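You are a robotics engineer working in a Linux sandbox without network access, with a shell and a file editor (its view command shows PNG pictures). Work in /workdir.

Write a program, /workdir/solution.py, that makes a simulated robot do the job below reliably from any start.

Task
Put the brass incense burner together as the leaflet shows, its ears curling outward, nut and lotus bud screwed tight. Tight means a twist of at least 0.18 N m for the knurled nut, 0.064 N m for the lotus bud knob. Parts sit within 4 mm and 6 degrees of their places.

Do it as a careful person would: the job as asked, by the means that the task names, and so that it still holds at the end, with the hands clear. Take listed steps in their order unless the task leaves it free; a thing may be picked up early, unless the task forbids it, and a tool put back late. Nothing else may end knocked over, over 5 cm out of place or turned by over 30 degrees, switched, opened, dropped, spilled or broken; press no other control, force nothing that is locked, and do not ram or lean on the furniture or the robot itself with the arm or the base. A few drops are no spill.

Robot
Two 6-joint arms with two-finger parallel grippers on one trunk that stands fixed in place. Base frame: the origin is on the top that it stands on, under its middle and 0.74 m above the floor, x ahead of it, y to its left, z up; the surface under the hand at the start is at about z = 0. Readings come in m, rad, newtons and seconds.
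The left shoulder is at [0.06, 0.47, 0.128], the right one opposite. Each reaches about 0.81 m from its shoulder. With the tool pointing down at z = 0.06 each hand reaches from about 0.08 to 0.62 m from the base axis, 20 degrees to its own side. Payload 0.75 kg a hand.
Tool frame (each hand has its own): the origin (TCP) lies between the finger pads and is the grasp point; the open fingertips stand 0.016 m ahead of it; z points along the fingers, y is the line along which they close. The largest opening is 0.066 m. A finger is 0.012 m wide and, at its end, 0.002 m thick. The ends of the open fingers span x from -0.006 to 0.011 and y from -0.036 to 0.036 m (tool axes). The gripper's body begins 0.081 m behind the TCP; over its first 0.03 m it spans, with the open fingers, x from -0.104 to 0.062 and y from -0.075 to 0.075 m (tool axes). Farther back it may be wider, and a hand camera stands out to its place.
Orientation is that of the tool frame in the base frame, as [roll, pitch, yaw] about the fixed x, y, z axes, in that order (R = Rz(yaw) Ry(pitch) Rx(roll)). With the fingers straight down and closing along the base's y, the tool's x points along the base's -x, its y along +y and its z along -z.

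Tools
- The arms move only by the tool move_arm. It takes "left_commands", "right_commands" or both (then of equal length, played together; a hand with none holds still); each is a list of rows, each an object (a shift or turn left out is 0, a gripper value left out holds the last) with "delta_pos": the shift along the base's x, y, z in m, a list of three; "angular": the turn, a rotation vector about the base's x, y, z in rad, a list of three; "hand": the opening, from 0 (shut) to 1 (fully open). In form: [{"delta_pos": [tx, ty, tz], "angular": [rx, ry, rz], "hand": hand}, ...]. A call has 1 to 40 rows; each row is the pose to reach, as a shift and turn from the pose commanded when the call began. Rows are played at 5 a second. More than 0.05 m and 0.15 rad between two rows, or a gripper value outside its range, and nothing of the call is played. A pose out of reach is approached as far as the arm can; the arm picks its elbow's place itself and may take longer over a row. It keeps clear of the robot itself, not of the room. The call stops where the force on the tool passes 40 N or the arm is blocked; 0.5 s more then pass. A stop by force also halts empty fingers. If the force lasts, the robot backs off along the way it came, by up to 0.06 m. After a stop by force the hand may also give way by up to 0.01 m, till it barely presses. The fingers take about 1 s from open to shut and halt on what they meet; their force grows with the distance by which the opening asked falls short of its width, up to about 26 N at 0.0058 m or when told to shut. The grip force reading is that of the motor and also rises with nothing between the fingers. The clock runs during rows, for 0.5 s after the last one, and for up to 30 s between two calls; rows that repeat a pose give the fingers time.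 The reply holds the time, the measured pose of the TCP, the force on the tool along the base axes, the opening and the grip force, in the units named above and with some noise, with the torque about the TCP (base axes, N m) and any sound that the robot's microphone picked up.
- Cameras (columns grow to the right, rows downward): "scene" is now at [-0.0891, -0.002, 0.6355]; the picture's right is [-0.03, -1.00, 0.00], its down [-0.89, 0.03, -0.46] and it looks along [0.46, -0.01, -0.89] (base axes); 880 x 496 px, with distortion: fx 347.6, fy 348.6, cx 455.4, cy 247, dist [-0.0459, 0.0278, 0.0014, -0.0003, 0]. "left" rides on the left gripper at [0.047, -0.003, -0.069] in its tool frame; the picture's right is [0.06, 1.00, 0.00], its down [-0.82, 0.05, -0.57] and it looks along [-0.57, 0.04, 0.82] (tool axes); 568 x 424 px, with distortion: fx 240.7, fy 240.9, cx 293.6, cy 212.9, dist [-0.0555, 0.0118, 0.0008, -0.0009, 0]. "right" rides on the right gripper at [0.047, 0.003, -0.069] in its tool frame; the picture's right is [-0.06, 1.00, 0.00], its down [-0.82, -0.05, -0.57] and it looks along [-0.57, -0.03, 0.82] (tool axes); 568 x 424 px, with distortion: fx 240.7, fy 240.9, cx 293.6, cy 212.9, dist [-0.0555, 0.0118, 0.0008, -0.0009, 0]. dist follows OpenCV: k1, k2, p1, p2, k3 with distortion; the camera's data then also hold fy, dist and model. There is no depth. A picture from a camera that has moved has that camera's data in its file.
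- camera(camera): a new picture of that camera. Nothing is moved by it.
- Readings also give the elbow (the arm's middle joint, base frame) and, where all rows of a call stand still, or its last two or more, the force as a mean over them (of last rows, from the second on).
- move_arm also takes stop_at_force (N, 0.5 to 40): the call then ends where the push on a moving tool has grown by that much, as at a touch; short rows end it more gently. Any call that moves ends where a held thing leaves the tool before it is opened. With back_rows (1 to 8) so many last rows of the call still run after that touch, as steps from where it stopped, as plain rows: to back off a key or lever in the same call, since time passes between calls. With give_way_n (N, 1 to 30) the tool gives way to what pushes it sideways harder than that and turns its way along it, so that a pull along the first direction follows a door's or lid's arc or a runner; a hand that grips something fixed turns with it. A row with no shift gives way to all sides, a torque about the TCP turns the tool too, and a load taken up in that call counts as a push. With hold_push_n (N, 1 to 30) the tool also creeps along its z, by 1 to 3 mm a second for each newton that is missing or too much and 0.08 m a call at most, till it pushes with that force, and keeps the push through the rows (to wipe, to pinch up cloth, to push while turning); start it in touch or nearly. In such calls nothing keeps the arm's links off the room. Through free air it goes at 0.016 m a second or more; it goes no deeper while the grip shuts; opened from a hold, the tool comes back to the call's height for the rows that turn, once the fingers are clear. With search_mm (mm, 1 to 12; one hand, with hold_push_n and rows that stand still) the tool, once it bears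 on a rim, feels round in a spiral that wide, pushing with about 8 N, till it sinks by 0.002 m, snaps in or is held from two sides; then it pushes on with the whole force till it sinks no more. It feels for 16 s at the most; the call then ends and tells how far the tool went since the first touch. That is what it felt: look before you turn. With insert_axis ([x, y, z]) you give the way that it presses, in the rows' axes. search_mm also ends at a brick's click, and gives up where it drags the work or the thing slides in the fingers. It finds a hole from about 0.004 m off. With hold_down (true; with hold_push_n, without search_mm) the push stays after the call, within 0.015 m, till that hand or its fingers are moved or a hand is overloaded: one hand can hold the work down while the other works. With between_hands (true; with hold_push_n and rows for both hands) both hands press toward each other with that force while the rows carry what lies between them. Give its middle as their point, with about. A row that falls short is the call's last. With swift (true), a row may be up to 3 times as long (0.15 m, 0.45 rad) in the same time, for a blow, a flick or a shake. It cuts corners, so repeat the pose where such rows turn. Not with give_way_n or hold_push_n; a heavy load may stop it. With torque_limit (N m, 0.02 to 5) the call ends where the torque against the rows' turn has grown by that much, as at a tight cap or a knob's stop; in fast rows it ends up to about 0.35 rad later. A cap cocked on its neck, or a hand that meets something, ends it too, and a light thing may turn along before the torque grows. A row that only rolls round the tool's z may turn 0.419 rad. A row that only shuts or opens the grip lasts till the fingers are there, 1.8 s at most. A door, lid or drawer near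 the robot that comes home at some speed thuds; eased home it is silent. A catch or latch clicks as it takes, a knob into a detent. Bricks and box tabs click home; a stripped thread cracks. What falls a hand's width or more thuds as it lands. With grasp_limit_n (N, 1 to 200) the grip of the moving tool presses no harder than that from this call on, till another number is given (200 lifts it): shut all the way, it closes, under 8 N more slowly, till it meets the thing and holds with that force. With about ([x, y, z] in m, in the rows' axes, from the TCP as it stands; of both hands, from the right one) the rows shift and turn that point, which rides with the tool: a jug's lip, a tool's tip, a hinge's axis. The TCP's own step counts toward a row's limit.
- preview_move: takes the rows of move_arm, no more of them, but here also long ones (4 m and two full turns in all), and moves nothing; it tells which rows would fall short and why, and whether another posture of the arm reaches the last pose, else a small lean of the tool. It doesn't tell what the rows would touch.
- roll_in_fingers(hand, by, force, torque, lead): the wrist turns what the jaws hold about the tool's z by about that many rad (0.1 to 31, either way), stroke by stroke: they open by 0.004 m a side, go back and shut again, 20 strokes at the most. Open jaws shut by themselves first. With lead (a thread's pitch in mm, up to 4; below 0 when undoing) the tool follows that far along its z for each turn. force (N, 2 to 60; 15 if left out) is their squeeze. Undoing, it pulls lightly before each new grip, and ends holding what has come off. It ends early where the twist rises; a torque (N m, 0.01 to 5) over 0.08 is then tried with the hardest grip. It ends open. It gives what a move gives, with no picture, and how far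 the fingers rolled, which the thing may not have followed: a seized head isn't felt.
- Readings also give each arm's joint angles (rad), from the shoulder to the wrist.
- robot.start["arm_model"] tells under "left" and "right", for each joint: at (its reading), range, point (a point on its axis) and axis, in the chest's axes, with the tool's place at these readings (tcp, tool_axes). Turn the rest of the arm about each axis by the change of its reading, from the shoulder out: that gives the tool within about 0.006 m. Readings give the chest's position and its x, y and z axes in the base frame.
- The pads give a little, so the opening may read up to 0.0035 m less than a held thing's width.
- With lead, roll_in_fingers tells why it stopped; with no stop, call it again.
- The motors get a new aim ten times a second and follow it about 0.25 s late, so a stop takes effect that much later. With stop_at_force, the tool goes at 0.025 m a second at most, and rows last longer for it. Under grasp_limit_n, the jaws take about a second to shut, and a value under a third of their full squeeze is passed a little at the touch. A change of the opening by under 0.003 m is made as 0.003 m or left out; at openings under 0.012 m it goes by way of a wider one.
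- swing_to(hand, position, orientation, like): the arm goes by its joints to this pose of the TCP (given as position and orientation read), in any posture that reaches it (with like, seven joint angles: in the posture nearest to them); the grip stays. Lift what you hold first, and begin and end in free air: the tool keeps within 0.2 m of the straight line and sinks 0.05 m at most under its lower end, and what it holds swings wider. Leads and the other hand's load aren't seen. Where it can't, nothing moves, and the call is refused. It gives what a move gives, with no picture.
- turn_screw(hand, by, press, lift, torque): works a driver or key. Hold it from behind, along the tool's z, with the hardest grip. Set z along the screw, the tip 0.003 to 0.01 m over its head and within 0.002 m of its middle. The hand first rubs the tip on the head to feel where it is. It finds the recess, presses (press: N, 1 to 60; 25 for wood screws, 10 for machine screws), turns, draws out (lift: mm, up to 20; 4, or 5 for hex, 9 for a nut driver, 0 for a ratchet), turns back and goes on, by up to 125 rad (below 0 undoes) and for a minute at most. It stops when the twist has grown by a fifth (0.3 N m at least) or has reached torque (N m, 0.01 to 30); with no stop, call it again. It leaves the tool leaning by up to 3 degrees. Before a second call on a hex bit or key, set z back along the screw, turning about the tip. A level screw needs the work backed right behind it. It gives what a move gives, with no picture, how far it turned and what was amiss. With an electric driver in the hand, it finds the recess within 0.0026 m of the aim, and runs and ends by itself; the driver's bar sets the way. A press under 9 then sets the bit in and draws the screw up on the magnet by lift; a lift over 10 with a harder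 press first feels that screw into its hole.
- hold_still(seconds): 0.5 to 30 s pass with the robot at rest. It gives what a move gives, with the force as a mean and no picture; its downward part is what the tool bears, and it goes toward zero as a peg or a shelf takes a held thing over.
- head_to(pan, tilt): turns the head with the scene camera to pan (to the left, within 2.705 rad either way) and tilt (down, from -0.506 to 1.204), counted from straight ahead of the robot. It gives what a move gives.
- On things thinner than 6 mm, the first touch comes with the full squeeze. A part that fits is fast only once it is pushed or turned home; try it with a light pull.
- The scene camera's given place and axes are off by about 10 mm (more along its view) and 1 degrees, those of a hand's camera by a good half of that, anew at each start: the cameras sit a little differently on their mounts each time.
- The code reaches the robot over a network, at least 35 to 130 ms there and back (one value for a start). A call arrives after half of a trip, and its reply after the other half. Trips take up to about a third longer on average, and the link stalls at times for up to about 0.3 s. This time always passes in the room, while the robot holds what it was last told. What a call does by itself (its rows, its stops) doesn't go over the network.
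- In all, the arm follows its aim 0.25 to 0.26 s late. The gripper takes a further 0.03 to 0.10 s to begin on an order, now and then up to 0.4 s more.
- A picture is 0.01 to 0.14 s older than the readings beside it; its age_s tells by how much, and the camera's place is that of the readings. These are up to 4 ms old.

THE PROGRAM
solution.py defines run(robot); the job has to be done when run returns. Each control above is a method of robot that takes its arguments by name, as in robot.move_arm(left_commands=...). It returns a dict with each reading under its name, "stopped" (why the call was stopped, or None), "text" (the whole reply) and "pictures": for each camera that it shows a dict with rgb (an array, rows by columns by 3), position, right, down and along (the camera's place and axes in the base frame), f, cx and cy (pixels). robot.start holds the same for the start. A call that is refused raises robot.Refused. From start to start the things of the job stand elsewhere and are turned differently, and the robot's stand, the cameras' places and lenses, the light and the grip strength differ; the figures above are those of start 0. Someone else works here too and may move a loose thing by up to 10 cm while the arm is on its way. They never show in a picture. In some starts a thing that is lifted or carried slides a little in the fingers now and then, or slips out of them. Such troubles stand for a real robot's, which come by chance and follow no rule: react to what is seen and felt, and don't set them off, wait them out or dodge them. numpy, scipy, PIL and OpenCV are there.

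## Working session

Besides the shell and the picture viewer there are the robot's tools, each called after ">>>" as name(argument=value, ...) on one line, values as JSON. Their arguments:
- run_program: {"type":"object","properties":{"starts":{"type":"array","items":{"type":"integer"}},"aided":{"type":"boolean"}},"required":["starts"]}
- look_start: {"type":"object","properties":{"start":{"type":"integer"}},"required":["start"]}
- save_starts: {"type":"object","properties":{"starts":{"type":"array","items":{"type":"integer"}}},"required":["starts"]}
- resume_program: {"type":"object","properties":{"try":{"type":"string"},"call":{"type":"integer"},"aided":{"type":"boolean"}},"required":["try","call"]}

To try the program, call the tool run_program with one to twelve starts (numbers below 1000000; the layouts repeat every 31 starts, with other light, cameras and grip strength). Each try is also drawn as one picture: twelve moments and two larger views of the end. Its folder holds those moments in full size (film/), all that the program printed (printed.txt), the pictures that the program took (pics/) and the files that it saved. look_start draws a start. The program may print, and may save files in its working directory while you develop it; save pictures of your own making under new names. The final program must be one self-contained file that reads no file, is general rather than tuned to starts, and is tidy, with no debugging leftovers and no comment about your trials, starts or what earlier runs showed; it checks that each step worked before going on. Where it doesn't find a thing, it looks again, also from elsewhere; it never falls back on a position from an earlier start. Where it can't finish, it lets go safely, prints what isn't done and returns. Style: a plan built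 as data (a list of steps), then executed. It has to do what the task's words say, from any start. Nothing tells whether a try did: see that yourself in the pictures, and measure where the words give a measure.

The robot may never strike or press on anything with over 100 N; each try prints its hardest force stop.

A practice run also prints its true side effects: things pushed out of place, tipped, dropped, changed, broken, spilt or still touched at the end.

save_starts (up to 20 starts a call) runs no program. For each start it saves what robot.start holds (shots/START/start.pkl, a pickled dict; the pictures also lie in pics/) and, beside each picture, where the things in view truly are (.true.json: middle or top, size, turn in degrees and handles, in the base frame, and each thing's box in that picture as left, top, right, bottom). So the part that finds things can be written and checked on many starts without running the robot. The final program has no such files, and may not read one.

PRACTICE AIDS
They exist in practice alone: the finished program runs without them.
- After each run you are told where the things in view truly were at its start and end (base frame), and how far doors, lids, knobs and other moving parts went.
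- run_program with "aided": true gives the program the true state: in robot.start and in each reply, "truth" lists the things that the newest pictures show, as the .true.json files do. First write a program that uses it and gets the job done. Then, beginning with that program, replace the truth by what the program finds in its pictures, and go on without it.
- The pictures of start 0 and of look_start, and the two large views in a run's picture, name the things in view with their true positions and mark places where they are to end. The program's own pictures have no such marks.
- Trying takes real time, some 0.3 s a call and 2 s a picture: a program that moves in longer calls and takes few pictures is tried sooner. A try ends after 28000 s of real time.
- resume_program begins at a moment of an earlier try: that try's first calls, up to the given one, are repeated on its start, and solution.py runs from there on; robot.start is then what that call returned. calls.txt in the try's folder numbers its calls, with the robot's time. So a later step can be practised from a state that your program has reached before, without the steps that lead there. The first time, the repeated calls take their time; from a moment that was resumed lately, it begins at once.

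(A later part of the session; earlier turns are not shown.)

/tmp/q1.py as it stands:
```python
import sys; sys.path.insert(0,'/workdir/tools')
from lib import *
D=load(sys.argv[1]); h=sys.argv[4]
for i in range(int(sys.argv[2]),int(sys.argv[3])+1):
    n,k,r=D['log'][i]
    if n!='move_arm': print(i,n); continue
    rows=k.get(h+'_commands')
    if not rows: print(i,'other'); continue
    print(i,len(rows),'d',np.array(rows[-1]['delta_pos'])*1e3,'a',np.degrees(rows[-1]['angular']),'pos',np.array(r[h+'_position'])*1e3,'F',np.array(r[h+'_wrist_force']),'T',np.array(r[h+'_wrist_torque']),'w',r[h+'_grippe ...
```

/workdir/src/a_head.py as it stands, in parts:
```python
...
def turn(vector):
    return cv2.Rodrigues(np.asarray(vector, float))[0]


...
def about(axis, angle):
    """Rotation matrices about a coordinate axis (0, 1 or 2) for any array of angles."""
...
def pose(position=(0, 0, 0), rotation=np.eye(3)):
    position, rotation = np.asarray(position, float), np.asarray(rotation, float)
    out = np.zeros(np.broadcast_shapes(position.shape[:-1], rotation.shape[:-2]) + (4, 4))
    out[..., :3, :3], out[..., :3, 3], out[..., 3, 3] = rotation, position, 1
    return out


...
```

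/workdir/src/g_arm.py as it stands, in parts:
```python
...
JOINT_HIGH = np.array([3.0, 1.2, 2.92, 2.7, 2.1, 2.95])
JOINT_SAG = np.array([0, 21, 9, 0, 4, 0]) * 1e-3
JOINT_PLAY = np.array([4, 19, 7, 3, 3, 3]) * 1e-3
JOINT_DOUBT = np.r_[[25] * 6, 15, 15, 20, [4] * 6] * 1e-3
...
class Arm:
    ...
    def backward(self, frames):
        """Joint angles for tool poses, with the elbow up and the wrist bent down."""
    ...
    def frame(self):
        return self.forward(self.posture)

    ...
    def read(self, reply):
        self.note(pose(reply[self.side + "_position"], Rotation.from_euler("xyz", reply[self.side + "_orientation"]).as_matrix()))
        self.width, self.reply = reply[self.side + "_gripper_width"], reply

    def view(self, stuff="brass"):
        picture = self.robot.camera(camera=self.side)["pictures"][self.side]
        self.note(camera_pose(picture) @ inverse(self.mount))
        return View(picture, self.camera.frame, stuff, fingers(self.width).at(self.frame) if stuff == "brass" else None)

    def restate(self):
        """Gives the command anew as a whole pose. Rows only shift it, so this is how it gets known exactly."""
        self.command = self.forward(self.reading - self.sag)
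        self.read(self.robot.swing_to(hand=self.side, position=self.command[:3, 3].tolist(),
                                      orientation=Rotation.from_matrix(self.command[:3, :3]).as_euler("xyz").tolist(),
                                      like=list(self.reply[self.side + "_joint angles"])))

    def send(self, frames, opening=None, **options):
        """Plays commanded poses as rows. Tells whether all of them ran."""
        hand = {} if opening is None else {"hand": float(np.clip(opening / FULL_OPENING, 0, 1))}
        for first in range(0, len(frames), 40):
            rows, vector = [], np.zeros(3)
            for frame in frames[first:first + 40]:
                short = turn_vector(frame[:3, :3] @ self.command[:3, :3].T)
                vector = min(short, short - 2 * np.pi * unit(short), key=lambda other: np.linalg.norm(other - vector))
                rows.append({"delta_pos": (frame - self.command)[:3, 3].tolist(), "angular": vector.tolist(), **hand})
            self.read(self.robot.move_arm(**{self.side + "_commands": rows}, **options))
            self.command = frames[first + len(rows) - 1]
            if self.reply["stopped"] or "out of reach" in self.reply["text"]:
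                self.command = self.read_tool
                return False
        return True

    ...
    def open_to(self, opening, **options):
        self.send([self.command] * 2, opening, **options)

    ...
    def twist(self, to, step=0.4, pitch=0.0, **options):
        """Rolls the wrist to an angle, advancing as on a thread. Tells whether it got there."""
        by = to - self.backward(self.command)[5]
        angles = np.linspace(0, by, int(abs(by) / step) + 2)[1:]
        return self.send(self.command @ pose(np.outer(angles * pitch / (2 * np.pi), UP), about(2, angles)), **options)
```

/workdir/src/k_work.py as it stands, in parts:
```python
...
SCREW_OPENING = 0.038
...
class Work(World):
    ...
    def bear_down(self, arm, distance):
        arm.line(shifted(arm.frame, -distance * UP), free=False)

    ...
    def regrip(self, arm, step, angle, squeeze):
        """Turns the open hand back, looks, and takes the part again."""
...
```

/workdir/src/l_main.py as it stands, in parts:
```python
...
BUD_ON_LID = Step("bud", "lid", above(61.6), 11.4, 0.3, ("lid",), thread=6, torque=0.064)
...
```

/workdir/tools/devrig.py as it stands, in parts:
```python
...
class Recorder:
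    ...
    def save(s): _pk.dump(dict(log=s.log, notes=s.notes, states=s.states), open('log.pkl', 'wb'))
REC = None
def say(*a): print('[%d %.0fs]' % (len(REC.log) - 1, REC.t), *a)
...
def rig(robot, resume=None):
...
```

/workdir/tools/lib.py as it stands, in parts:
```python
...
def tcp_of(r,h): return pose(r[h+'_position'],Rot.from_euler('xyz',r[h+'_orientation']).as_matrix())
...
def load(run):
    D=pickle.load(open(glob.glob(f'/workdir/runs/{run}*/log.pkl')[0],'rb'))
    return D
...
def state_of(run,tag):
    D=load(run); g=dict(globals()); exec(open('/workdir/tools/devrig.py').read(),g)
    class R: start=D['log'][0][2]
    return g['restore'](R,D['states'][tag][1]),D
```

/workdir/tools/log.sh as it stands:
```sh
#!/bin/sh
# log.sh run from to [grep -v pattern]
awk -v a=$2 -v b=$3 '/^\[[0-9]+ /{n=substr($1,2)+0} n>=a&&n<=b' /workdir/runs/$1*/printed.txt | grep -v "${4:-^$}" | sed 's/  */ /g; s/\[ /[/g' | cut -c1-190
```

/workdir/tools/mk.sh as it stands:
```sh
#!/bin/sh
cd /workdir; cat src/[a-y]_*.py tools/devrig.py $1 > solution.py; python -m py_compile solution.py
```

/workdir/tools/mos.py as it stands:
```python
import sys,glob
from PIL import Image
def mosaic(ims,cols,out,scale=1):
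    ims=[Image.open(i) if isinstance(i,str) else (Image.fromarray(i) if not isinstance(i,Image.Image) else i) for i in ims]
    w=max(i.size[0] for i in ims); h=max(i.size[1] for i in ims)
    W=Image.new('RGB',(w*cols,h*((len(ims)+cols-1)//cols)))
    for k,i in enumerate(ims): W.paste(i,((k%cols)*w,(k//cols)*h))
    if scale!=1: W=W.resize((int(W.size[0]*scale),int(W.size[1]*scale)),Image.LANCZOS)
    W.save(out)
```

```bash
cd /workdir; tools/log.sh 016 0 75 | cut -c1-150; tools/log.sh 016 76 122 "fit r\|err"; python /tmp/q1.py 016 132 162 right | cut -c1-150
```

```text
[2 574s] == mark put_on bud
[5 577s] inspected bud err [-2.2 1.4 0.3] tilt 90 yaw -171 -170.0
[5 577s] TAKE bud left pitch -33 cost 8.2 relay
[7 584s] fit l bud q 0.45 n 63 s 1 [-1.2 -0.2 0.4] [0. -0.1 -0.2]
[7 584s] bud err [-2.5 1.3 0.3] tilt 90
[10 586s] fit l bud q 0.38 n 71 s 1 [0.1 0.2 -0.2] [0.1 -0.3 0.5]
[10 586s] bud err [-2.7 1.4 0.3] tilt 90
[12 588s] fit l bud q 0.37 n 81 s 1 [0.1 -0.1 0.2] [0. -0.4 0.2]
[12 588s] bud err [-2.8 1.4 0.3] tilt 90
[17 592s] fit l bud q 0.36 n 95 s 3 [-0.1 0.3 -0.7] [0.1 -0.4 0.9]
[17 592s] bud err [-3. 1.6 0.3] tilt 90
[20 596s] gripped width 25.5 off [1.7 0.8 -0.2]
[22 598s] fit l bud q 0.32 n 91 s 4 [1.2 0.6 0.9] [0.6 -1.8 1.4]
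[22 598s] bud err [-3.2 2.4 0.7] tilt 90
[22 598s] SET DOWN bud [400. -50. 0.]
[24 607s] fit l bud q 0.35 n 96 s 8 [0.1 1.2 0.4] [-0.8 -0.7 -0.1]
[24 607s] bud err [-2.3 -0.7 2.7] tilt 2
[29 613s] lower from 16.0 to -16.0: at 3.2 side [0.7 -0.6] F [-9.1 9.4 5.4]
[34 618s] fit l bud q 0.39 n 81 s 4 [0.9 1.8 3.9] [-0.7 -0.8 0.5]
[34 618s] bud err [-4.3 1.3 0. ] tilt 0
[35 618s] TAKE bud right pitch 0 cost 0.0 final
[38 629s] fit r bud q 0.39 n 51 s 7 [4.6 -3.1 0.1] [0.9 0.2 0.5]
[38 629s] bud err [-3.6 0.8 0. ] tilt 0
[40 630s] fit r bud q 0.28 n 66 s 10 [0.3 0. 0.4] [1.5 0.9 3.9]
[40 630s] bud err [-3.7 0.6 0. ] tilt 0
[42 632s] fit r bud q 0.27 n 78 s 4 [-0.5 -0.1 1.1] [0.1 0.2 -3.1]
[42 632s] bud err [-4. 0.4 0. ] tilt 0
[47 636s] fit r bud q 0.34 n 128 s 11 [0.3 0.4 1.4] [-0.5 1.5 0.1]
[47 636s] bud err [-3.2 1. 0.1] tilt 0
[49 639s] gripped width 25.0 off [1. 0.3 1.6]
[51 641s] fit r bud q 0.36 n 112 s 2 [0. 0. -0.4] [-1.5 1.4 0.7]
[51 641s] bud err [-2.2 0.4 0.4] tilt 0
[51 641s] == mark in bud
[51 641s] FIT IN bud
[53 646s] fit r bud q 0.50 n 118 s 42 [-0.7 -2.1 2.5] [-0.3 0.5 -0. ]
[53 646s] fit r lid q 0.63 n 184 s 1 [0.4 -1.5 0.5] [0.3 -0.1 0.1]
[53 646s] bud err [-4.7 1.7 1.7] tilt 2 | lid err [-3.7 2.4 2.3] tilt 0
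[55 647s] fit r bud q 0.51 n 118 s 1 [0.1 0.3 -0.3] [-0.1 0.1 0. ]
[55 647s] fit r lid q 0.65 n 183 s 3 [-0.3 -0.2 0.1] [0.3 -0.1 -5.4]
[55 647s] bud err [-4.2 1. 1.2] tilt 3 | lid err [-3.8 2.4 2.3] tilt 0
[60 652s] fit r bud q 0.53 n 116 s 3 [0.1 0.4 -0.3] [0.4 0.3 -0. ]
[60 652s] fit r lid q 0.65 n 173 s 0 [0.4 -0.1 0.2] [0.2 -0.1 -0.1]
[60 652s] bud err [-4. 1.4 1.5] tilt 3 | lid err [-3.8 2.3 2.3] tilt 0
[63 656s] lower from 16.4 to -2.0: at 5.9 side [0.4 -1. ] F [2.5 8.9 20. ]
[66 660s] twist {'pitch': 0.0012, 'torque_limit': 0.0352} True roll 2.686 cmd 2.700 z 211.8 F [2.5 9.3 12. ] Tz -0.02 w 25.0
[68 663s] == mark screw bud
[69 666s] twist {} True roll -2.692 cmd -2.700 z 212.7 F [-1.5 -2.3 -2.3] Tz -0.05 w 38.0
[70 666s] fit r lid q 0.59 n 178 s 2 [1.7 -0.2 0.8] [-0.5 0.1 0.6]
[70 666s] fit r bud q 0.53 n 124 s 17 [0.6 0.6 0.4] [1.8 -0.6 0.2]
[70 666s] lid err [-4.1 2.5 2.4] tilt 0 | bud err [-4.3 2.5 1.2] tilt 0
[73 670s] regrip h 67.4 in hand [-0.4 -0.1 23.2] w 25.5 {'bud': (0.209, -60.0), 'lid': (0.157, 38.0), 'foot': (0.04, 110.0)}
[76 678s] twist {'pitch': 0.0012, 'torque_limit': 0.0352} True roll 2.691 cmd 2.700 z 212.4 F [-0.9 1.6 2.6] Tz -0.03 w 25.3
[79 683s] twist {} True roll -2.694 cmd -2.700 z 213.3 F [0.7 6.7 2.5] Tz 0.02 w 38.2
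[84 688s] regrip h 66.2 in hand [-0.6 0.3 25.3] w 25.7 {'bud': (0.208, -9.0), 'lid': (0.157, 18.0), 'foot': (0.04, 110.0)}
[87 696s] twist {'pitch': 0.0012, 'torque_limit': 0.0352} True roll 2.692 cmd 2.700 z 212.0 F [0.4 5.2 5.2] Tz -0.03 w 25.7
[90 702s] twist {} True roll -2.689 cmd -2.700 z 211.5 F [0.3 5.1 0.5] Tz 0.00 w 37.7
[93 705s] regrip h 65.3 in hand [0.1 0.6 24.1] w 25.5 {'bud': (0.207, 43.0), 'lid': (0.156, 17.0), 'foot': (0.04, 110.0)}
[96 712s] twist {'pitch': 0.0012, 'torque_limit': 0.0352} True roll 2.689 cmd 2.700 z 209.3 F [0.3 4.3 3.5] Tz -0.02 w 25.3
[99 717s] twist {} True roll -2.688 cmd -2.700 z 210.0 F [-0.8 -0.2 -1.7] Tz 0.01 w 38.2
[103 722s] regrip h 64.3 in hand [0.3 -0.3 24.1] w 25.5 {'bud': (0.206, 90.0), 'lid': (0.156, 11.0), 'foot': (0.04, 110.0)}
[106 729s] twist {'pitch': 0.0012, 'torque_limit': 0.0352} True roll 2.685 cmd 2.700 z 207.5 F [2.9 12.7 7.9] Tz -0.03 w 25.5
[109 735s] twist {} True roll -2.695 cmd -2.700 z 206.5 F [-2.3 -7.8 -6.1] Tz 0.02 w 38.5
[113 739s] regrip h 63.2 in hand [-0.6 -0.3 22. ] w 25.7 {'bud': (0.205, 148.0), 'lid': (0.156, 12.0), 'foot': (0.04, 110.0)}
[116 747s] twist {'pitch': 0.0012, 'torque_limit': 0.0352} True roll 2.692 cmd 2.700 z 205.4 F [0.3 0.4 0.7] Tz -0.03 w 25.3
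[119 752s] twist {} True roll -2.689 cmd -2.700 z 204.0 F [1.7 9.1 4.1] Tz -0.03 w 38.2
132 2 d [0. 0. 0.] a [0. 0. 0.] pos [178.1 -38.2 202.9] F [0.8 3.6 0.4] T [-0.12  0.11  0.02] w 25.7 None
133 2 d [ 0.39 -0.39  0.16] a [-0.06 -0.02  0.17] pos [178.  -38.2 202.9] F [0.4 3.6 0.6] T [-0.1   0.15  0.04] w 25.7 None
134 2 d [-0.42 -1.65 -6.31] a [-0.5   0.13  0.03] pos [178.  -38.3 202.9] F [ 2.5 11.9 13.3] T [-0.4   0.01 -0.02] w 25.7 None
135 14 d [ 0.06  0.07 -1.03] a [  19.35   21.71 -308.06] pos [177.5 -39.4 201.2] F [ 0.3 -1.7 -0.1] T [ 0.18  0.1  -0.01] w 25.7 stopped in row 12 (ri
136 2 d [-0.42 -1.46 11.46] a [ 1.61 -0.32  0.08] pos [177.3 -39.  201.3] F [ 2.4 17.9  2. ] T [-0.26 -0.01 -0.02] w 25.7 None
137 2 d [0. 0. 0.] a [0. 0. 0.] pos [177.3 -39.6 203. ] F [ 3.4  8.7 -1.6] T [ 0.26 -0.07 -0.05] w 37.699999999999996 None
138 4 d [0. 0. 0.] a [-5.96 -7.78 89.79] pos [176.5 -42.6 207.6] F [-1.3 -6.3 -5.7] T [0.15 0.02 0.01] w 37.699999999999996 None
139 camera
140 2 d [ 1.2   3.11 -3.9 ] a [-5.68  0.72  0.17] pos [179.2 -40.7 212.5] F [ -3.8 -16.5  -8.8] T [ 0.26 -0.02  0.  ] w 37.699999999999996 None
141 2 d [ -1.49  -3.22 -15.28] a [-1.38 -0.44  0.02] pos [177.8 -40.8 202. ] F [1.1 3.3 6.4] T [-0.24  0.17  0.01] w 37.699999999999996 None
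142 2 d [-0.43 -2.91 21.45] a [ 2.84 -0.95 -0.03] pos [178.2 -41.1 202.6] F [ 1.8  3.8 -4.1] T [0.01 0.09 0.01] w 37.699999999999996 None
143 2 d [1.22 4.96 7.98] a [ 1.52 -0.47 -0.04] pos [179.  -36.6 210.8] F [ 1.4  0.8 -5.2] T [0.04 0.06 0.05] w 37.699999999999996 None
144 2 d [  0.62   0.03 -10.27] a [-1.84  0.71  0.19] pos [178.5 -36.7 211. ] F [1.4 7.9 2.6] T [-0.03 -0.09 -0.03] w 37.699999999999996 None
145 2 d [0. 0. 0.] a [0. 0. 0.] pos [178.3 -38.  210.9] F [1.6 7.8 4.3] T [-0.19  0.1  -0.01] w 25.5 None
146 2 d [-1.03 -4.27  2.43] a [ 0.74 -0.18  0.07] pos [177.5 -38.5 211.3] F [ 4.3 18.6  8.7] T [-0.31  0.09  0.  ] w 25.5 None
147 32 d [0. 0. 0.] a [  3.45   0.93 -45.02] pos [177.1 -38.8 211.5] F [-1.  -4.7  0.1] T [0.25 0.07 0.  ] w 25.5 stopped in row 4 (right hand): the t
148 2 d [-0.79 -2.37  1.75] a [ 1.04 -1.33 -0.12] pos [177.  -38.7 211.3] F [ 5.4 17.4 10.4] T [-0.35  0.39  0.06] w 25.5 None
149 2 d [0. 0. 0.] a [0. 0. 0.] pos [177.5 -39.7 210.4] F [ 2.7 10.4  3.5] T [ 0.01  0.1  -0.01] w 38.5 None
150 1 d [0. 0. 0.] a [-0.09 -0.02  1.22] pos [177.6 -39.9 210.2] F [ 3.3 11.8  5.8] T [-0.16  0.11 -0.05] w 38.5 None
151 camera
152 2 d [  2.35   0.83 -15.55] a [-2.96  0.58 -0.44] pos [178.1 -42.2 201.4] F [ -2.4 -15.1  -6.1] T [0.28 0.03 0.03] w 38.5 None
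153 2 d [ 0.27  1.62 -1.33] a [-0.44  0.48 -0.13] pos [178.3 -41.  199.8] F [ -4.6 -15.3  -7.1] T [ 0.24 -0.13 -0.01] w 38.5 None
154 2 d [0.07 0.68 0.66] a [-0.11  0.32 -0.05] pos [178.2 -39.5 200.3] F [ -4.3 -15.1  -7.3] T [ 0.26 -0.17 -0.01] w 38.5 None
155 2 d [-1.1  -4.4  24.74] a [ 3.06 -0.68 -0.6 ] pos [179.7 -40.8 208.9] F [-0.2  1.2 -5.2] T [ 0.07 -0.14  0.05] w 38.5 None
156 2 d [  0.76   1.66 -12.67] a [-1.28 -0.06  0.21] pos [181.4 -40.2 208.8] F [1.6 4.9 2.8] T [-0.26  0.14  0.03] w 38.5 None
157 2 d [0. 0. 0.] a [0. 0. 0.] pos [180.5 -39.3 209. ] F [1.1 6.4 5.3] T [-0.21 -0.05  0.02] w 25.5 None
158 2 d [ 0.19  0.74 -8.43] a [ 0.15 -0.04  0.11] pos [180.3 -39.6 208.9] F [ 2.9 10.7 17.2] T [-0.48  0.36  0.05] w 25.3 None
159 32 d [0. 0. 0.] a [  2.82  -0.46 -45.23] pos [176.6 -40.3 208.8] F [ 0.5  2.7 10.5] T [-0.17  0.42  0.15] w 25.5 None
160 2 d [-3.29 -0.26  8.35] a [ 0.91 -1.14  0.81] pos [175.6 -40.1 208.9] F [-1.  -1.5 -0.1] T [0.13 0.31 0.09] w 25.5 None
161 2 d [0. 0. 0.] a [0. 0. 0.] pos [176.  -40.3 209.1] F [-1.9 -5.7 -4.4] T [0.29 0.   0.03] w 38.5 None
162 5 d [-1.8   4.32 34.21] a [-1.37 -1.11  0.27] pos [173.9 -40.7 245.8] F [ -3.9 -16.6  -9.2] T [0.33 0.05 0.09] w 38.5 None
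```

View /workdir/runs/016_start0/film.png

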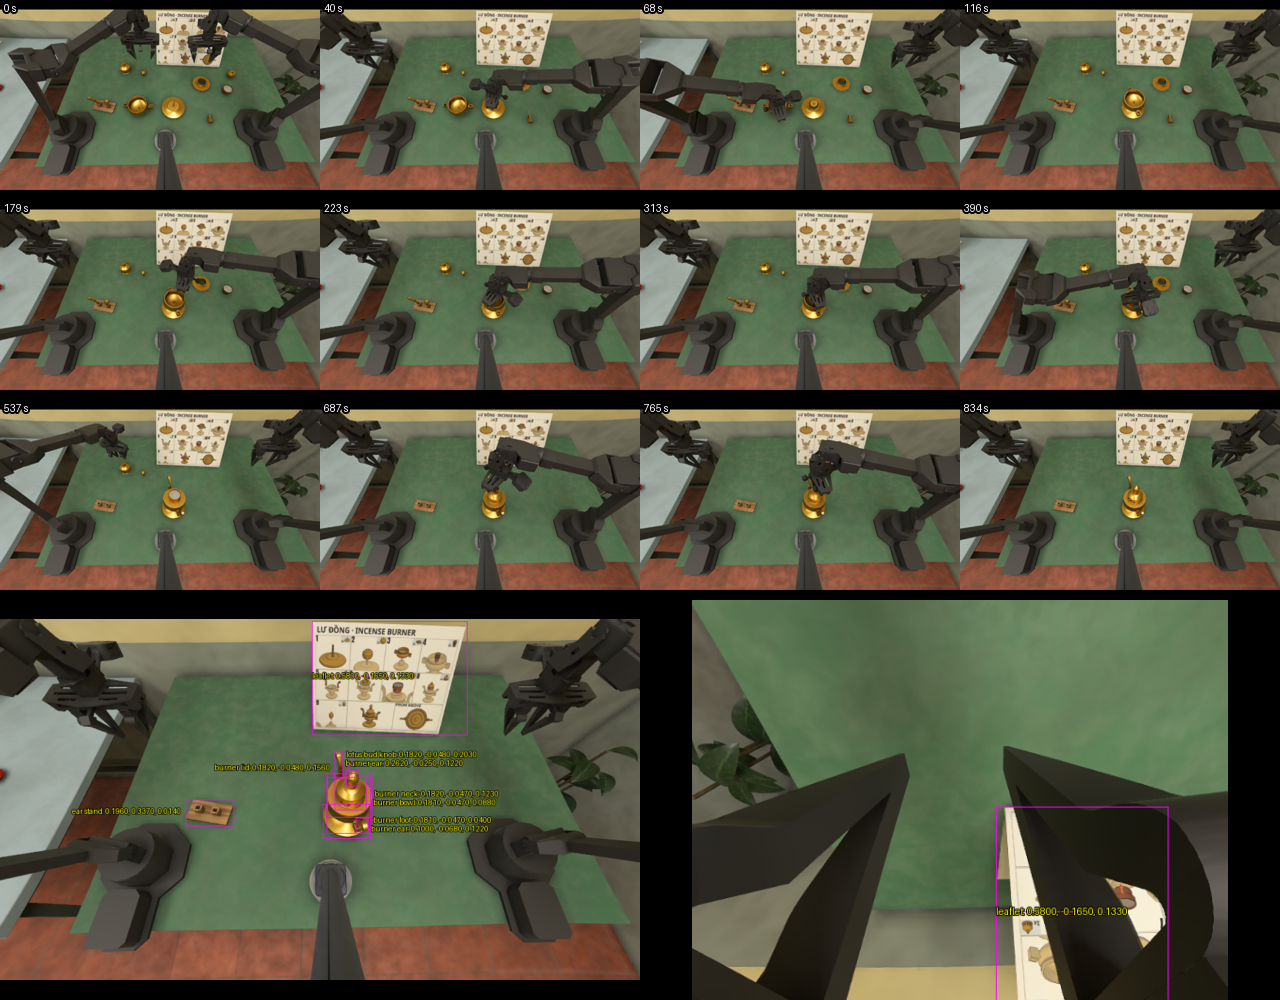

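```bash
cd /workdir; tail -3 runs/016_start0/calls.txt | cut -c1-100; cat > /tmp/t4.py <<'E'
def probe(w,arm,step,by,n,tag):
    for k in range(n):
        arm.send([arm.command@pose(rotation=about(2,by))]*3)
        r=arm.reply; t=REC.truth; y=lambda n:t[n]['yaw']
        say(tag,'cmd %.3f lag %.1f'%(arm.backward(arm.command)[5],1e3*(arm.backward(arm.command)[5]-arm.reading[5])),'Tz %.2f'%(arm.read_tool[:3,2]@r[arm.side+'_wrist_torque']),'Fz %.0f'%r[arm.side+'_wrist_force'][2],'z %.1f'%(arm.frame[2,3]*1e3),y(step.part),y(step.support),'rel',(y(step.part)-y(step.support))%360)
def run(robot):
    w=rig(robot,('016','tighten bud')); step=BUD_ON_LID; arm=w.arms[1]
    try:
        arm.read(robot.start); arm.sag=JOINT_SAG*.7; arm.restate()
        w.regrip(arm,step,-.5,200); w.bear_down(arm,.012); arm.view()
        probe(w,arm,step,-.03,12,'undo')
        probe(w,arm,step,.03,26,'tight')
        w.bear_down(arm,.025)
        probe(w,arm,step,.03,14,'hard')
    except Exception: say(_tb.format_exc()[-600:])
    REC.save()
E
tools/mk.sh /tmp/t4.py
```

```text
584 828.7 s swing_to
585 833.6 s move_arm
586 833.7 s camera
```

>>> resume_program(try="016_start0", call=552, aided=true)

```text
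start 0: the program ran to its end; ended at 851 s after 62 calls; force stops 0; side effects: burner lid is still touched; burner bud is still touched; picture: runs/017_start0/film.png
truly, at the start (base frame, m): burner foot middle [0.181, -0.047, 0.04], turned 111.0 degrees; burner stem middle [0.399, -0.427, 0.018], turned 64.0 degrees; burner bowl middle [0.182, 0.143, 0.028], turned -93.0 degrees; burner ear middle [0.187, 0.3, 0.05], turned -102.0 degrees; burner ear middle [0.204, 0.377, 0.05], turned 78.0 degrees; burner neck middle [0.337, -0.226, 0.014], turned -102.0 degrees; copper ash cup middle [0.282, -0.368, 0.018], turned 109.0 degrees; burner lid middle [0.456, 0.251, 0.037], turned 105.0 degrees; knurled nut middle [0.108, -0.239, 0.013], turned -2.0 degrees; lotus bud knob middle [0.424, 0.134, 0.013], turned -170.0 degrees; leaflet middle [0.58, -0.165, 0.133], turned -94.0 degrees; ear stand middle [0.195, 0.339, 0.014], turned -102.0 degrees
truly, at the end (base frame, m): burner foot middle [0.181, -0.047, 0.04], turned 109.0 degrees; burner bowl middle [0.181, -0.047, 0.088], turned -165.0 degrees; burner ear middle [0.263, -0.026, 0.122], turned 15.0 degrees; burner ear middle [0.1, -0.068, 0.122], turned -165.0 degrees; burner neck middle [0.181, -0.048, 0.123], turned -66.0 degrees; burner lid middle [0.181, -0.05, 0.156], turned -8.0 degrees; lotus bud knob middle [0.181, -0.05, 0.203], turned 49.0 degrees; ear stand middle [0.196, 0.337, 0.014], turned -100.0 degrees; leaflet middle [0.58, -0.165, 0.133], turned -94.0 degrees
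 cmd -0.606 lag 4.6 Tz -0.14 Fz 5 z 206.3 86.0 26.0 rel 60.0
[30 813s] tight cmd -0.576 lag 12.8 Tz -0.12 Fz 2 z 206.3 84.0 25.0 rel 59.0
[31 814s] tight cmd -0.546 lag 9.4 Tz -0.13 Fz 5 z 206.3 82.0 25.0 rel 57.0
[32 816s] tight cmd -0.516 lag 18.9 Tz -0.17 Fz 6 z 206.3 81.0 25.0 rel 56.0
[33 817s] tight cmd -0.486 lag 14.2 Tz -0.18 Fz 6 z 206.2 79.0 23.0 rel 56.0
[34 818s] tight cmd -0.456 lag 13.4 Tz -0.12 Fz 2 z 206.2 78.0 21.0 rel 57.0
[35 819s] tight cmd -0.426 lag 13.0 Tz -0.20 Fz 5 z 206.2 76.0 19.0 rel 57.0
[36 820s] tight cmd -0.396 lag 11.4 Tz -0.18 Fz 5 z 206.1 74.0 18.0 rel 56.0
[37 821s] tight cmd -0.366 lag 11.2 Tz -0.23 Fz 9 z 206.1 73.0 16.0 rel 57.0
[38 823s] tight cmd -0.336 lag 9.7 Tz -0.17 Fz -1 z 206.2 71.0 14.0 rel 57.0
[39 824s] tight cmd -0.306 lag 7.0 Tz -0.13 Fz 1 z 206.3 69.0 12.0 rel 57.0
[40 825s] tight cmd -0.276 lag 13.0 Tz -0.11 Fz 1 z 206.5 67.0 11.0 rel 56.0
[41 826s] tight cmd -0.246 lag 9.9 Tz -0.06 Fz 1 z 206.7 66.0 9.0 rel 57.0
[42 827s] tight cmd -0.216 lag 11.8 Tz -0.12 Fz 2 z 206.7 64.0 8.0 rel 56.0
[43 828s] tight cmd -0.186 lag 7.1 Tz -0.07 Fz -1 z 206.7 62.0 6.0 rel 56.0
[44 830s] tight cmd -0.156 lag 12.6 Tz -0.08 Fz 1 z 206.7 61.0 4.0 rel 57.0
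[45 831s] tight cmd -0.126 lag 7.6 Tz -0.09 Fz 1 z 206.7 59.0 2.0 rel 57.0
[46 832s] tight cmd -0.096 lag 5.9 Tz -0.05 Fz 1 z 206.8 57.0 0.0 rel 57.0
[47 833s] tight cmd -0.066 lag 8.0 Tz -0.08 Fz 0 z 206.7 55.0 -1.0 rel 56.0
[49 835s] hard cmd -0.037 lag 5.4 Tz -0.05 Fz 26 z 194.9 55.0 -1.0 rel 56.0
[50 837s] hard cmd -0.007 lag 10.6 Tz -0.09 Fz 24 z 194.4 55.0 -1.0 rel 56.0
[51 838s] hard cmd 0.023 lag 13.1 Tz -0.11 Fz 18 z 194.1 55.0 -1.0 rel 56.0
[52 839s] hard cmd 0.053 lag 11.3 Tz -0.10 Fz 21 z 193.7 55.0 -1.0 rel 56.0
[53 840s] hard cmd 0.083 lag 12.8 Tz -0.04 Fz 23 z 193.0 55.0 -1.0 rel 56.0
[54 841s] hard cmd 0.113 lag 18.0 Tz -0.11 Fz 17 z 192.7 55.0 -1.0 rel 56.0
[55 842s] hard cmd 0.143 lag 11.5 Tz -0.18 Fz 23 z 192.5 55.0 -2.0 rel 57.0
[56 844s] hard cmd 0.173 lag 13.0 Tz -0.19 Fz 21 z 192.1 54.0 -2.0 rel 56.0
[57 845s] hard cmd 0.203 lag 16.3 Tz -0.17 Fz 20 z 191.9 54.0 -3.0 rel 57.0
[58 846s] hard cmd 0.233 lag 17.8 Tz -0.25 Fz 25 z 191.7 53.0 -4.0 rel 57.0
[59 847s] hard cmd 0.263 lag 23.0 Tz -0.24 Fz 22 z 191.6 52.0 -5.0 rel 57.0
[60 848s] hard cmd 0.293 lag 20.5 Tz -0.27 Fz 21 z 191.5 50.0 -6.0 rel 56.0
[61 849s] hard cmd 0.323 lag 29.3 Tz -0.40 Fz 20 z 191.4 50.0 -7.0 rel 57.0
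[62 851s] hard cmd 0.353 lag 22.5 Tz -0.29 Fz 21 z 191.2 49.0 -8.0 rel 57.0
```

```bash
cd /workdir; tools/log.sh 017 0 200 | cut -c1-120
```

```text
[2 783s] twist {} True roll -0.493 cmd -0.500 z 207.2 F [0.4 1. 1.2] Tz -0.01 w 37.7
[3 783s] fit r lid q 0.58 n 174 s 1 [1.2 0.3 1. ] [0.4 0.1 0.9]
[3 783s] fit r bud q 0.56 n 129 s 92 [0.5 -0.6 0.7] [-4.9 0.4 -0.7]
[3 783s] lid err [-3.5 0.6 2.6] tilt 0 | bud err [-3.6 0.3 1.5] tilt 0
[7 788s] regrip h 61.4 in hand [0. 0. 23.1] w 25.5 {'bud': (0.203, 79.0), 'lid': (0.157, 14.0), 'foot': (0.04, 110.0)}
[10 790s] undo cmd -0.516 lag -5.5 Tz 0.05 Fz 12 z 206.4 80.0 15.0 rel 65.0
[11 791s] undo cmd -0.546 lag -6.3 Tz 0.08 Fz 11 z 206.4 81.0 17.0 rel 64.0
[12 792s] undo cmd -0.576 lag -8.1 Tz 0.09 Fz 10 z 206.4 83.0 18.0 rel 65.0
[13 793s] undo cmd -0.606 lag -3.1 Tz 0.07 Fz 4 z 206.4 85.0 20.0 rel 65.0
[14 794s] undo cmd -0.636 lag -10.9 Tz 0.04 Fz 6 z 206.2 86.0 22.0 rel 64.0
[15 796s] undo cmd -0.666 lag -14.1 Tz 0.17 Fz 12 z 206.1 88.0 23.0 rel 65.0
[16 797s] undo cmd -0.696 lag -13.1 Tz 0.06 Fz 1 z 206.2 90.0 24.0 rel 66.0
[17 798s] undo cmd -0.726 lag -11.7 Tz 0.12 Fz 4 z 206.2 91.0 26.0 rel 65.0
[18 799s] undo cmd -0.756 lag -6.0 Tz 0.16 Fz 4 z 206.3 93.0 28.0 rel 65.0
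[19 800s] undo cmd -0.786 lag -12.3 Tz 0.11 Fz 6 z 206.5 95.0 29.0 rel 66.0
[20 801s] undo cmd -0.816 lag -11.4 Tz 0.11 Fz 0 z 206.6 96.0 30.0 rel 66.0
[21 803s] undo cmd -0.846 lag -9.9 Tz 0.13 Fz 8 z 206.4 98.0 31.0 rel 67.0
[22 804s] tight cmd -0.816 lag 11.5 Tz -0.14 Fz 8 z 206.4 98.0 31.0 rel 67.0
[23 805s] tight cmd -0.786 lag 13.0 Tz -0.11 Fz 9 z 206.4 96.0 31.0 rel 65.0
[24 806s] tight cmd -0.756 lag 11.3 Tz -0.17 Fz 4 z 206.4 94.0 30.0 rel 64.0
[25 807s] tight cmd -0.726 lag 18.6 Tz -0.15 Fz 8 z 206.4 93.0 30.0 rel 63.0
[26 808s] tight cmd -0.696 lag 10.7 Tz -0.16 Fz 11 z 206.4 91.0 29.0 rel 62.0
[27 810s] tight cmd -0.666 lag 13.3 Tz -0.20 Fz 9 z 206.4 89.0 29.0 rel 60.0
[28 811s] tight cmd -0.636 lag 12.6 Tz -0.12 Fz 8 z 206.5 88.0 28.0 rel 60.0
[29 812s] tight cmd -0.606 lag 4.6 Tz -0.14 Fz 5 z 206.3 86.0 26.0 rel 60.0
[30 813s] tight cmd -0.576 lag 12.8 Tz -0.12 Fz 2 z 206.3 84.0 25.0 rel 59.0
[31 814s] tight cmd -0.546 lag 9.4 Tz -0.13 Fz 5 z 206.3 82.0 25.0 rel 57.0
[32 816s] tight cmd -0.516 lag 18.9 Tz -0.17 Fz 6 z 206.3 81.0 25.0 rel 56.0
[33 817s] tight cmd -0.486 lag 14.2 Tz -0.18 Fz 6 z 206.2 79.0 23.0 rel 56.0
[34 818s] tight cmd -0.456 lag 13.4 Tz -0.12 Fz 2 z 206.2 78.0 21.0 rel 57.0
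[35 819s] tight cmd -0.426 lag 13.0 Tz -0.20 Fz 5 z 206.2 76.0 19.0 rel 57.0
[36 820s] tight cmd -0.396 lag 11.4 Tz -0.18 Fz 5 z 206.1 74.0 18.0 rel 56.0
[37 821s] tight cmd -0.366 lag 11.2 Tz -0.23 Fz 9 z 206.1 73.0 16.0 rel 57.0
[38 823s] tight cmd -0.336 lag 9.7 Tz -0.17 Fz -1 z 206.2 71.0 14.0 rel 57.0
[39 824s] tight cmd -0.306 lag 7.0 Tz -0.13 Fz 1 z 206.3 69.0 12.0 rel 57.0
[40 825s] tight cmd -0.276 lag 13.0 Tz -0.11 Fz 1 z 206.5 67.0 11.0 rel 56.0
[41 826s] tight cmd -0.246 lag 9.9 Tz -0.06 Fz 1 z 206.7 66.0 9.0 rel 57.0
[42 827s] tight cmd -0.216 lag 11.8 Tz -0.12 Fz 2 z 206.7 64.0 8.0 rel 56.0
[43 828s] tight cmd -0.186 lag 7.1 Tz -0.07 Fz -1 z 206.7 62.0 6.0 rel 56.0
[44 830s] tight cmd -0.156 lag 12.6 Tz -0.08 Fz 1 z 206.7 61.0 4.0 rel 57.0
[45 831s] tight cmd -0.126 lag 7.6 Tz -0.09 Fz 1 z 206.7 59.0 2.0 rel 57.0
[46 832s] tight cmd -0.096 lag 5.9 Tz -0.05 Fz 1 z 206.8 57.0 0.0 rel 57.0
[47 833s] tight cmd -0.066 lag 8.0 Tz -0.08 Fz 0 z 206.7 55.0 -1.0 rel 56.0
[49 835s] hard cmd -0.037 lag 5.4 Tz -0.05 Fz 26 z 194.9 55.0 -1.0 rel 56.0
[50 837s] hard cmd -0.007 lag 10.6 Tz -0.09 Fz 24 z 194.4 55.0 -1.0 rel 56.0
[51 838s] hard cmd 0.023 lag 13.1 Tz -0.11 Fz 18 z 194.1 55.0 -1.0 rel 56.0
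[52 839s] hard cmd 0.053 lag 11.3 Tz -0.10 Fz 21 z 193.7 55.0 -1.0 rel 56.0
[53 840s] hard cmd 0.083 lag 12.8 Tz -0.04 Fz 23 z 193.0 55.0 -1.0 rel 56.0
[54 841s] hard cmd 0.113 lag 18.0 Tz -0.11 Fz 17 z 192.7 55.0 -1.0 rel 56.0
[55 842s] hard cmd 0.143 lag 11.5 Tz -0.18 Fz 23 z 192.5 55.0 -2.0 rel 57.0
[56 844s] hard cmd 0.173 lag 13.0 Tz -0.19 Fz 21 z 192.1 54.0 -2.0 rel 56.0
[57 845s] hard cmd 0.203 lag 16.3 Tz -0.17 Fz 20 z 191.9 54.0 -3.0 rel 57.0
[58 846s] hard cmd 0.233 lag 17.8 Tz -0.25 Fz 25 z 191.7 53.0 -4.0 rel 57.0
[59 847s] hard cmd 0.263 lag 23.0 Tz -0.24 Fz 22 z 191.6 52.0 -5.0 rel 57.0
[60 848s] hard cmd 0.293 lag 20.5 Tz -0.27 Fz 21 z 191.5 50.0 -6.0 rel 56.0
[61 849s] hard cmd 0.323 lag 29.3 Tz -0.40 Fz 20 z 191.4 50.0 -7.0 rel 57.0
[62 851s] hard cmd 0.353 lag 22.5 Tz -0.29 Fz 21 z 191.2 49.0 -8.0 rel 57.0
```

```bash
cd /workdir
cat > /tmp/q5.py <<'E'
import sys; sys.path.insert(0,'/workdir/tools')
from lib import *
D=load(sys.argv[1]); h=sys.argv[2]; w,_=state_of('015','put_on bud'); a=w.arms[h=='right']; cmd=None; last=None; t=0
for i,(n,k,r) in enumerate(D['log']):
    dt=r['t']-t; t=r['t']
    if n=='swing_to' and k['hand']==h: cmd=pose(k['position'],Rot.from_euler('xyz',k['orientation']).as_matrix())
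    elif n=='move_arm' and k.get(h+'_commands') and cmd is not None:
        row=k[h+'_commands'][-1]; cmd=pose(cmd[:3,3]+row['delta_pos'],turn(row['angular'])@cmd[:3,:3])
        if r['stopped']: cmd=tcp_of(r,h)
    else: continue
    q=a.backward(tcp_of(r,h)); last=q if last is None else last
    if int(sys.argv[3])<=i<=int(sys.argv[4]): print(i,n[:5],'%.1fs'%dt,'lag',np.round((q-a.backward(cmd))*1e3).astype(int),'moved',np.round((q-last)*1e3).astype(int),'Fz %.0f'%r[h+'_wrist_force'][2],'STOP' if r['stopped'] else '')
    last=q
E
OMP_NUM_THREADS=1 python /tmp/q5.py 016 right 0 75 | sed 's/  */ /g'; OMP_NUM_THREADS=1 python /tmp/q5.py 016 right 126 175 | sed 's/  */ /g'
```

```text
2 swing 0.8s lag [ 6 -1 0 -5 2 0] moved [0 0 0 0 0 0] Fz 6 Traceback (most recent call last):
  File "/tmp/q5.py", line 5, in <module>
    dt=r['t']-t; t=r['t']
       ~^^^^^
KeyError: 't'
Traceback (most recent call last):
  File "/tmp/q5.py", line 5, in <module>
    dt=r['t']-t; t=r['t']
       ~^^^^^
KeyError: 't'
```

```bash
cd /workdir; sed -i "s/dt=r\['t'\]-t; t=r\['t'\]/dt=r.get('t',t)-t; t=r.get('t',t)/" /tmp/q5.py; OMP_NUM_THREADS=1 python /tmp/q5.py 016 right 0 75 | sed 's/  */ /g'; OMP_NUM_THREADS=1 python /tmp/q5.py 016 right 126 175 | sed 's/  */ /g'
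```

```text
2 swing 0.8s lag [ 6 -1 0 -5 2 0] moved [0 0 0 0 0 0] Fz 6 
37 move_ 5.0s lag [-5 1 22 -1 3 0] moved [ 677 1189 -1010 -7 -164 -127] Fz -2 
39 move_ 1.5s lag [ 3 -3 18 -4 -8 2] moved [ -7 15 64 4 -80 -5] Fz 5 
41 move_ 1.2s lag [ 4 5 -2 -5 4 5] moved [ -1 25 3 2 -29 -17] Fz 4 
43 move_ 1.7s lag [ 2 11 -12 0 11 -10] moved [ -3 18 27 4 -42 17] Fz 5 
44 move_ 0.9s lag [-5 50 -5 5 5 -2] moved [ 0 0 15 0 -10 9] Fz -1 
45 move_ 1.0s lag [-3 55 -4 1 4 1] moved [ 4 -2 2 -6 -1 -8] Fz -3 
46 move_ 1.0s lag [ 3 51 4 -5 -5 -1] moved [-2 -7 7 0 -9 8] Fz -3 
48 move_ 1.3s lag [ 1 7 18 -4 -9 1] moved [ -2 1 -15 5 15 -9] Fz -1 
49 move_ 1.4s lag [ 1 6 18 -2 -11 1] moved [ 0 -1 1 2 -2 -1] Fz 0 
50 move_ 1.8s lag [ 1 58 11 0 -3 -1] moved [ 0 -25 -64 2 94 -2] Fz -8 
52 move_ 5.0s lag [0 9 9 0 3 7] moved [ 420 -463 136 -9 290 -146] Fz -10 
54 move_ 1.5s lag [ 4 50 -11 3 12 2] moved [ -3 -13 60 -5 -61 -8] Fz 7 
56 move_ 1.5s lag [ -1 46 -10 3 12 -8] moved [ 5 -9 47 -4 -41 69] Fz 5 
57 move_ 1.0s lag [ 2 0 9 0 -5 3] moved [ 3 -2 19 -4 -17 13] Fz 4 
58 move_ 0.9s lag [ 6 1 17 -6 -3 11] moved [ -2 5 -12 1 15 -3] Fz -9 
59 move_ 1.0s lag [ 5 1 17 -4 0 2] moved [ -2 1 -4 2 3 -11] Fz -9 
61 move_ 1.7s lag [ 3 44 -7 -2 11 -5] moved [ -2 -1 21 2 -20 2] Fz 6 
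62 move_ 1.1s lag [ 0 37 -2 -1 8 -1] moved [ 3 -7 20 -8 -17 4] Fz 5 
63 move_ 1.2s lag [-2 -8 -9 -5 8 2] moved [ -2 -2 7 2 -13 -4] Fz 20 
64 move_ 1.0s lag [ 1 21 6 0 0 1] moved [-1 -2 2 2 -2 -1] Fz 2 
65 move_ 1.0s lag [ 2 16 -5 0 2 1] moved [ 0 -6 8 0 -10 0] Fz 11 
66 move_ 2.8s lag [ 1 12 4 -2 5 -14] moved [ -1 -4 10 -2 1 2637] Fz 12 
67 move_ 0.9s lag [ 3 23 4 -2 2 8] moved [ 1 0 0 -1 1 7] Fz 1 
68 move_ 1.2s lag [ 2 22 6 -1 0 2] moved [ 0 -1 1 1 -2 -6] Fz -0 
69 move_ 3.4s lag [-1 21 5 3 5 8] moved [ -3 -1 -1 4 5 -5378] Fz -2 
71 move_ 1.4s lag [ 0 1 18 -4 -5 0] moved [ 1 49 -72 6 72 -9] Fz -7 
72 move_ 1.0s lag [ 2 26 1 -2 5 1] moved [ 0 3 -6 -1 5 -1] Fz -4 
73 move_ 1.6s lag [ 1 25 3 -1 2 1] moved [-1 -1 1 1 -3 1] Fz 1 
74 move_ 1.0s lag [ 2 24 5 1 4 1] moved [-1 1 -2 2 4 -1] Fz -2 
75 move_ 0.9s lag [ 2 20 -6 0 3 1] moved [ 0 -3 5 0 -7 0] Fz -1 
126 move_ 6.4s lag [ 1 15 -4 -2 0 -3] moved [ 0 -6 14 0 -11 5385] Fz -1 
127 move_ 1.2s lag [ 1 25 1 -2 3 4] moved [ 0 -1 1 0 0 2] Fz 0 
128 move_ 1.2s lag [ 1 26 -1 -3 6 4] moved [ 0 1 -2 -1 3 0] Fz -2 
129 move_ 3.3s lag [ 0 25 0 -1 2 12] moved [ -1 -1 1 2 -4 -5386] Fz 3 
131 move_ 1.5s lag [ 0 27 -2 -1 6 -2] moved [ 0 1 -1 2 2 -11] Fz -3 
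132 move_ 1.6s lag [ 0 25 0 -2 4 -2] moved [-1 -1 2 -1 -2 0] Fz 0 
133 move_ 0.9s lag [ 1 26 0 -2 3 2] moved [0 0 0 0 0 0] Fz 1 
134 move_ 1.0s lag [ 1 20 -12 -2 4 2] moved [ 0 -6 9 0 -11 0] Fz 13 
135 move_ 5.4s lag [0 0 0 0 0 0] moved [ 0 -4 12 1 -7 3776] Fz -0 STOP
136 move_ 1.0s lag [ 1 27 -2 -1 4 -6] moved [ 0 1 -2 1 0 -8] Fz 2 
137 move_ 1.1s lag [ 1 22 0 -1 2 -6] moved [ 0 -5 2 0 -1 -1] Fz -2 
138 move_ 1.6s lag [ -8 21 -16 20 33 -14] moved [ -9 -1 -16 21 31 -1584] Fz -6 
140 move_ 1.4s lag [-12 1 -14 20 26 -14] moved [ 1 65 -113 -12 121 -6] Fz -9 
141 move_ 1.0s lag [-13 4 -35 24 34 -16] moved [ 7 5 28 -8 -21 7] Fz 6 
142 move_ 1.0s lag [-14 50 -33 24 35 -17] moved [ 1 -3 2 -4 -2 1] Fz -4 
143 move_ 1.0s lag [-12 50 -36 23 42 -19] moved [ 2 1 -28 -3 4 -1] Fz -5 
144 move_ 0.9s lag [ -9 26 -35 20 32 -12] moved [ 0 0 -1 2 2 0] Fz 3 
145 move_ 1.2s lag [-10 25 -32 22 35 -13] moved [-1 -2 3 2 3 -1] Fz 4 
146 move_ 0.9s lag [ -8 42 -51 22 42 -12] moved [ 1 -9 12 0 -11 1] Fz 9 
147 move_ 1.2s lag [0 0 0 0 0 0] moved [ 1 -7 10 -1 -10 22] Fz 0 STOP
148 move_ 1.0s lag [ -4 10 -9 8 0 -11] moved [ 5 -16 25 -10 -30 1] Fz 10 
149 move_ 1.2s lag [-4 9 -4 5 -1 -9] moved [ 0 -1 5 -4 -1 2] Fz 4 
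150 move_ 0.8s lag [-4 9 -4 4 -1 0] moved [ 0 0 1 -1 0 -12] Fz 6 
152 move_ 1.4s lag [ -1 -14 8 2 -4 -6] moved [ 0 20 -1 -4 19 -3] Fz -6 
153 move_ 1.0s lag [ 2 -19 17 -5 -11 -2] moved [ 0 9 -7 -1 4 2] Fz -7 
154 move_ 1.0s lag [ 1 -11 6 0 -1 -6] moved [ -3 13 -21 9 18 -6] Fz -7 
155 move_ 1.1s lag [ -4 27 3 2 -1 -10] moved [ -6 -16 -5 3 3 6] Fz -5 
156 move_ 1.0s lag [ -5 8 -10 -1 7 -8] moved [ 1 1 -1 -9 -4 0] Fz 3 
157 move_ 1.1s lag [ -5 9 -13 3 6 -7] moved [ 0 1 -2 5 -1 2] Fz 5 
158 move_ 1.0s lag [ -5 -9 -14 4 6 -9] moved [ 0 -18 27 0 -31 -2] Fz 17 
159 move_ 13.4s lag [ 8 -12 -9 -8 8 -9] moved [ 13 -3 5 -11 2 791] Fz 10 
160 move_ 0.9s lag [ 3 6 -8 -7 9 -4] moved [ 9 -1 2 -15 -1 5] Fz -0 
161 move_ 1.2s lag [ 4 7 -9 -11 11 -3] moved [ 1 0 -1 -4 2 1] Fz -4 
162 move_ 1.6s lag [ 3 -19 21 -13 -4 0] moved [ 16 16 -146 -28 138 -1] Fz -9 
166 move_ 1.0s lag [ 0 8 -9 -12 8 -7] moved [ 6 1 1 -20 -2 2] Fz 5 
167 move_ 0.9s lag [ 1 7 -8 -12 8 -6] moved [ 0 0 1 0 -1 0] Fz 6 
168 move_ 2.4s lag [ 6 14 -35 -22 23 -7] moved [ 6 145 -466 -48 332 -39] Fz -16 
169 swing 0.8s lag [-2 9 -6 4 5 -8] moved [ 3 2 4 -4 -5 1] Fz 8 
170 move_ 4.9s lag [ 6 25 -8 -2 4 6] moved [-1127 -893 1335 152 -487 26] Fz 6 
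```

```bash
cd /workdir
python - <<'E'
def sub(f,a,b):
    s=open(f).read(); assert s.count(a)==1,(f,a,s.count(a)); open(f,'w').write(s.replace(a,b))
g='/workdir/src/g_arm.py'
sub(g,"JOINT_SAG = np.array([0, 21, 9, 0, 4, 0])","JOINT_SAG = np.array([0, 23, 6, 0, 2, 0])")
sub(g,"JOINT_PLAY = np.array([4, 19, 7, 3, 3, 3])","JOINT_PLAY = np.array([4, 21, 10, 4, 6, 4])")
sub(g,"                self.command = self.read_tool\n                return False\n","                stopped = self.reply\n                self.restate()\n                self.reply = stopped\n                return False\n")
E
cat > /tmp/t5.py <<'E'
def trial(w,arm,step,push,limit):
    w.regrip(arm,step,-.5,200); y=lambda n:REC.truth[n]['yaw']; a,b=y(step.part),y(step.marks[0]); z=arm.frame[2,3]; t=REC.t
    o=dict(hold_push_n=push) if push else {}
    if push: arm.send([arm.command]*8,**o); say('   pushed F',arm.reply['right_wrist_force'],'dz %.1f'%((arm.frame[2,3]-z)*1e3),arm.reply['stopped'])
    r0=arm.reading[5]
    ok=arm.twist(arm.backward(arm.command)[5]+.6,.025,torque_limit=limit,**o); r=arm.reply
    say('TRIAL push',push,'limit',limit,'ran through' if ok else 'stop','roll %.2f'%(arm.reading[5]-r0),'Tz %.2f'%(arm.read_tool[:3,2]@r['right_wrist_torque']),'F',r['right_wrist_force'],'dz %.1f'%((arm.frame[2,3]-z)*1e3),'part',y(step.part)-a,'base',y(step.marks[0])-b,'rel',(y(step.part)-y(step.marks[0]))%360,'%.0fs'%(REC.t-t))
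    arm.restate(); arm.open_to(SCREW_OPENING)
E
cat /tmp/t5.py - > /tmp/t4.py <<'E'
def run(robot):
    w=rig(robot,('016','tighten bud')); step=BUD_ON_LID; arm=w.arms[1]
    try:
        arm.read(robot.start); arm.restate()
        for p,l in ((0,.07),(4,.07),(4,.1),(8,.1),(8,.13),(8,.16),(12,.16),(12,.2)): trial(w,arm,step,p,l)
    except Exception: say(_tb.format_exc()[-600:])
    REC.save()
E
tools/mk.sh /tmp/t4.py
```

```text
(no output)
```

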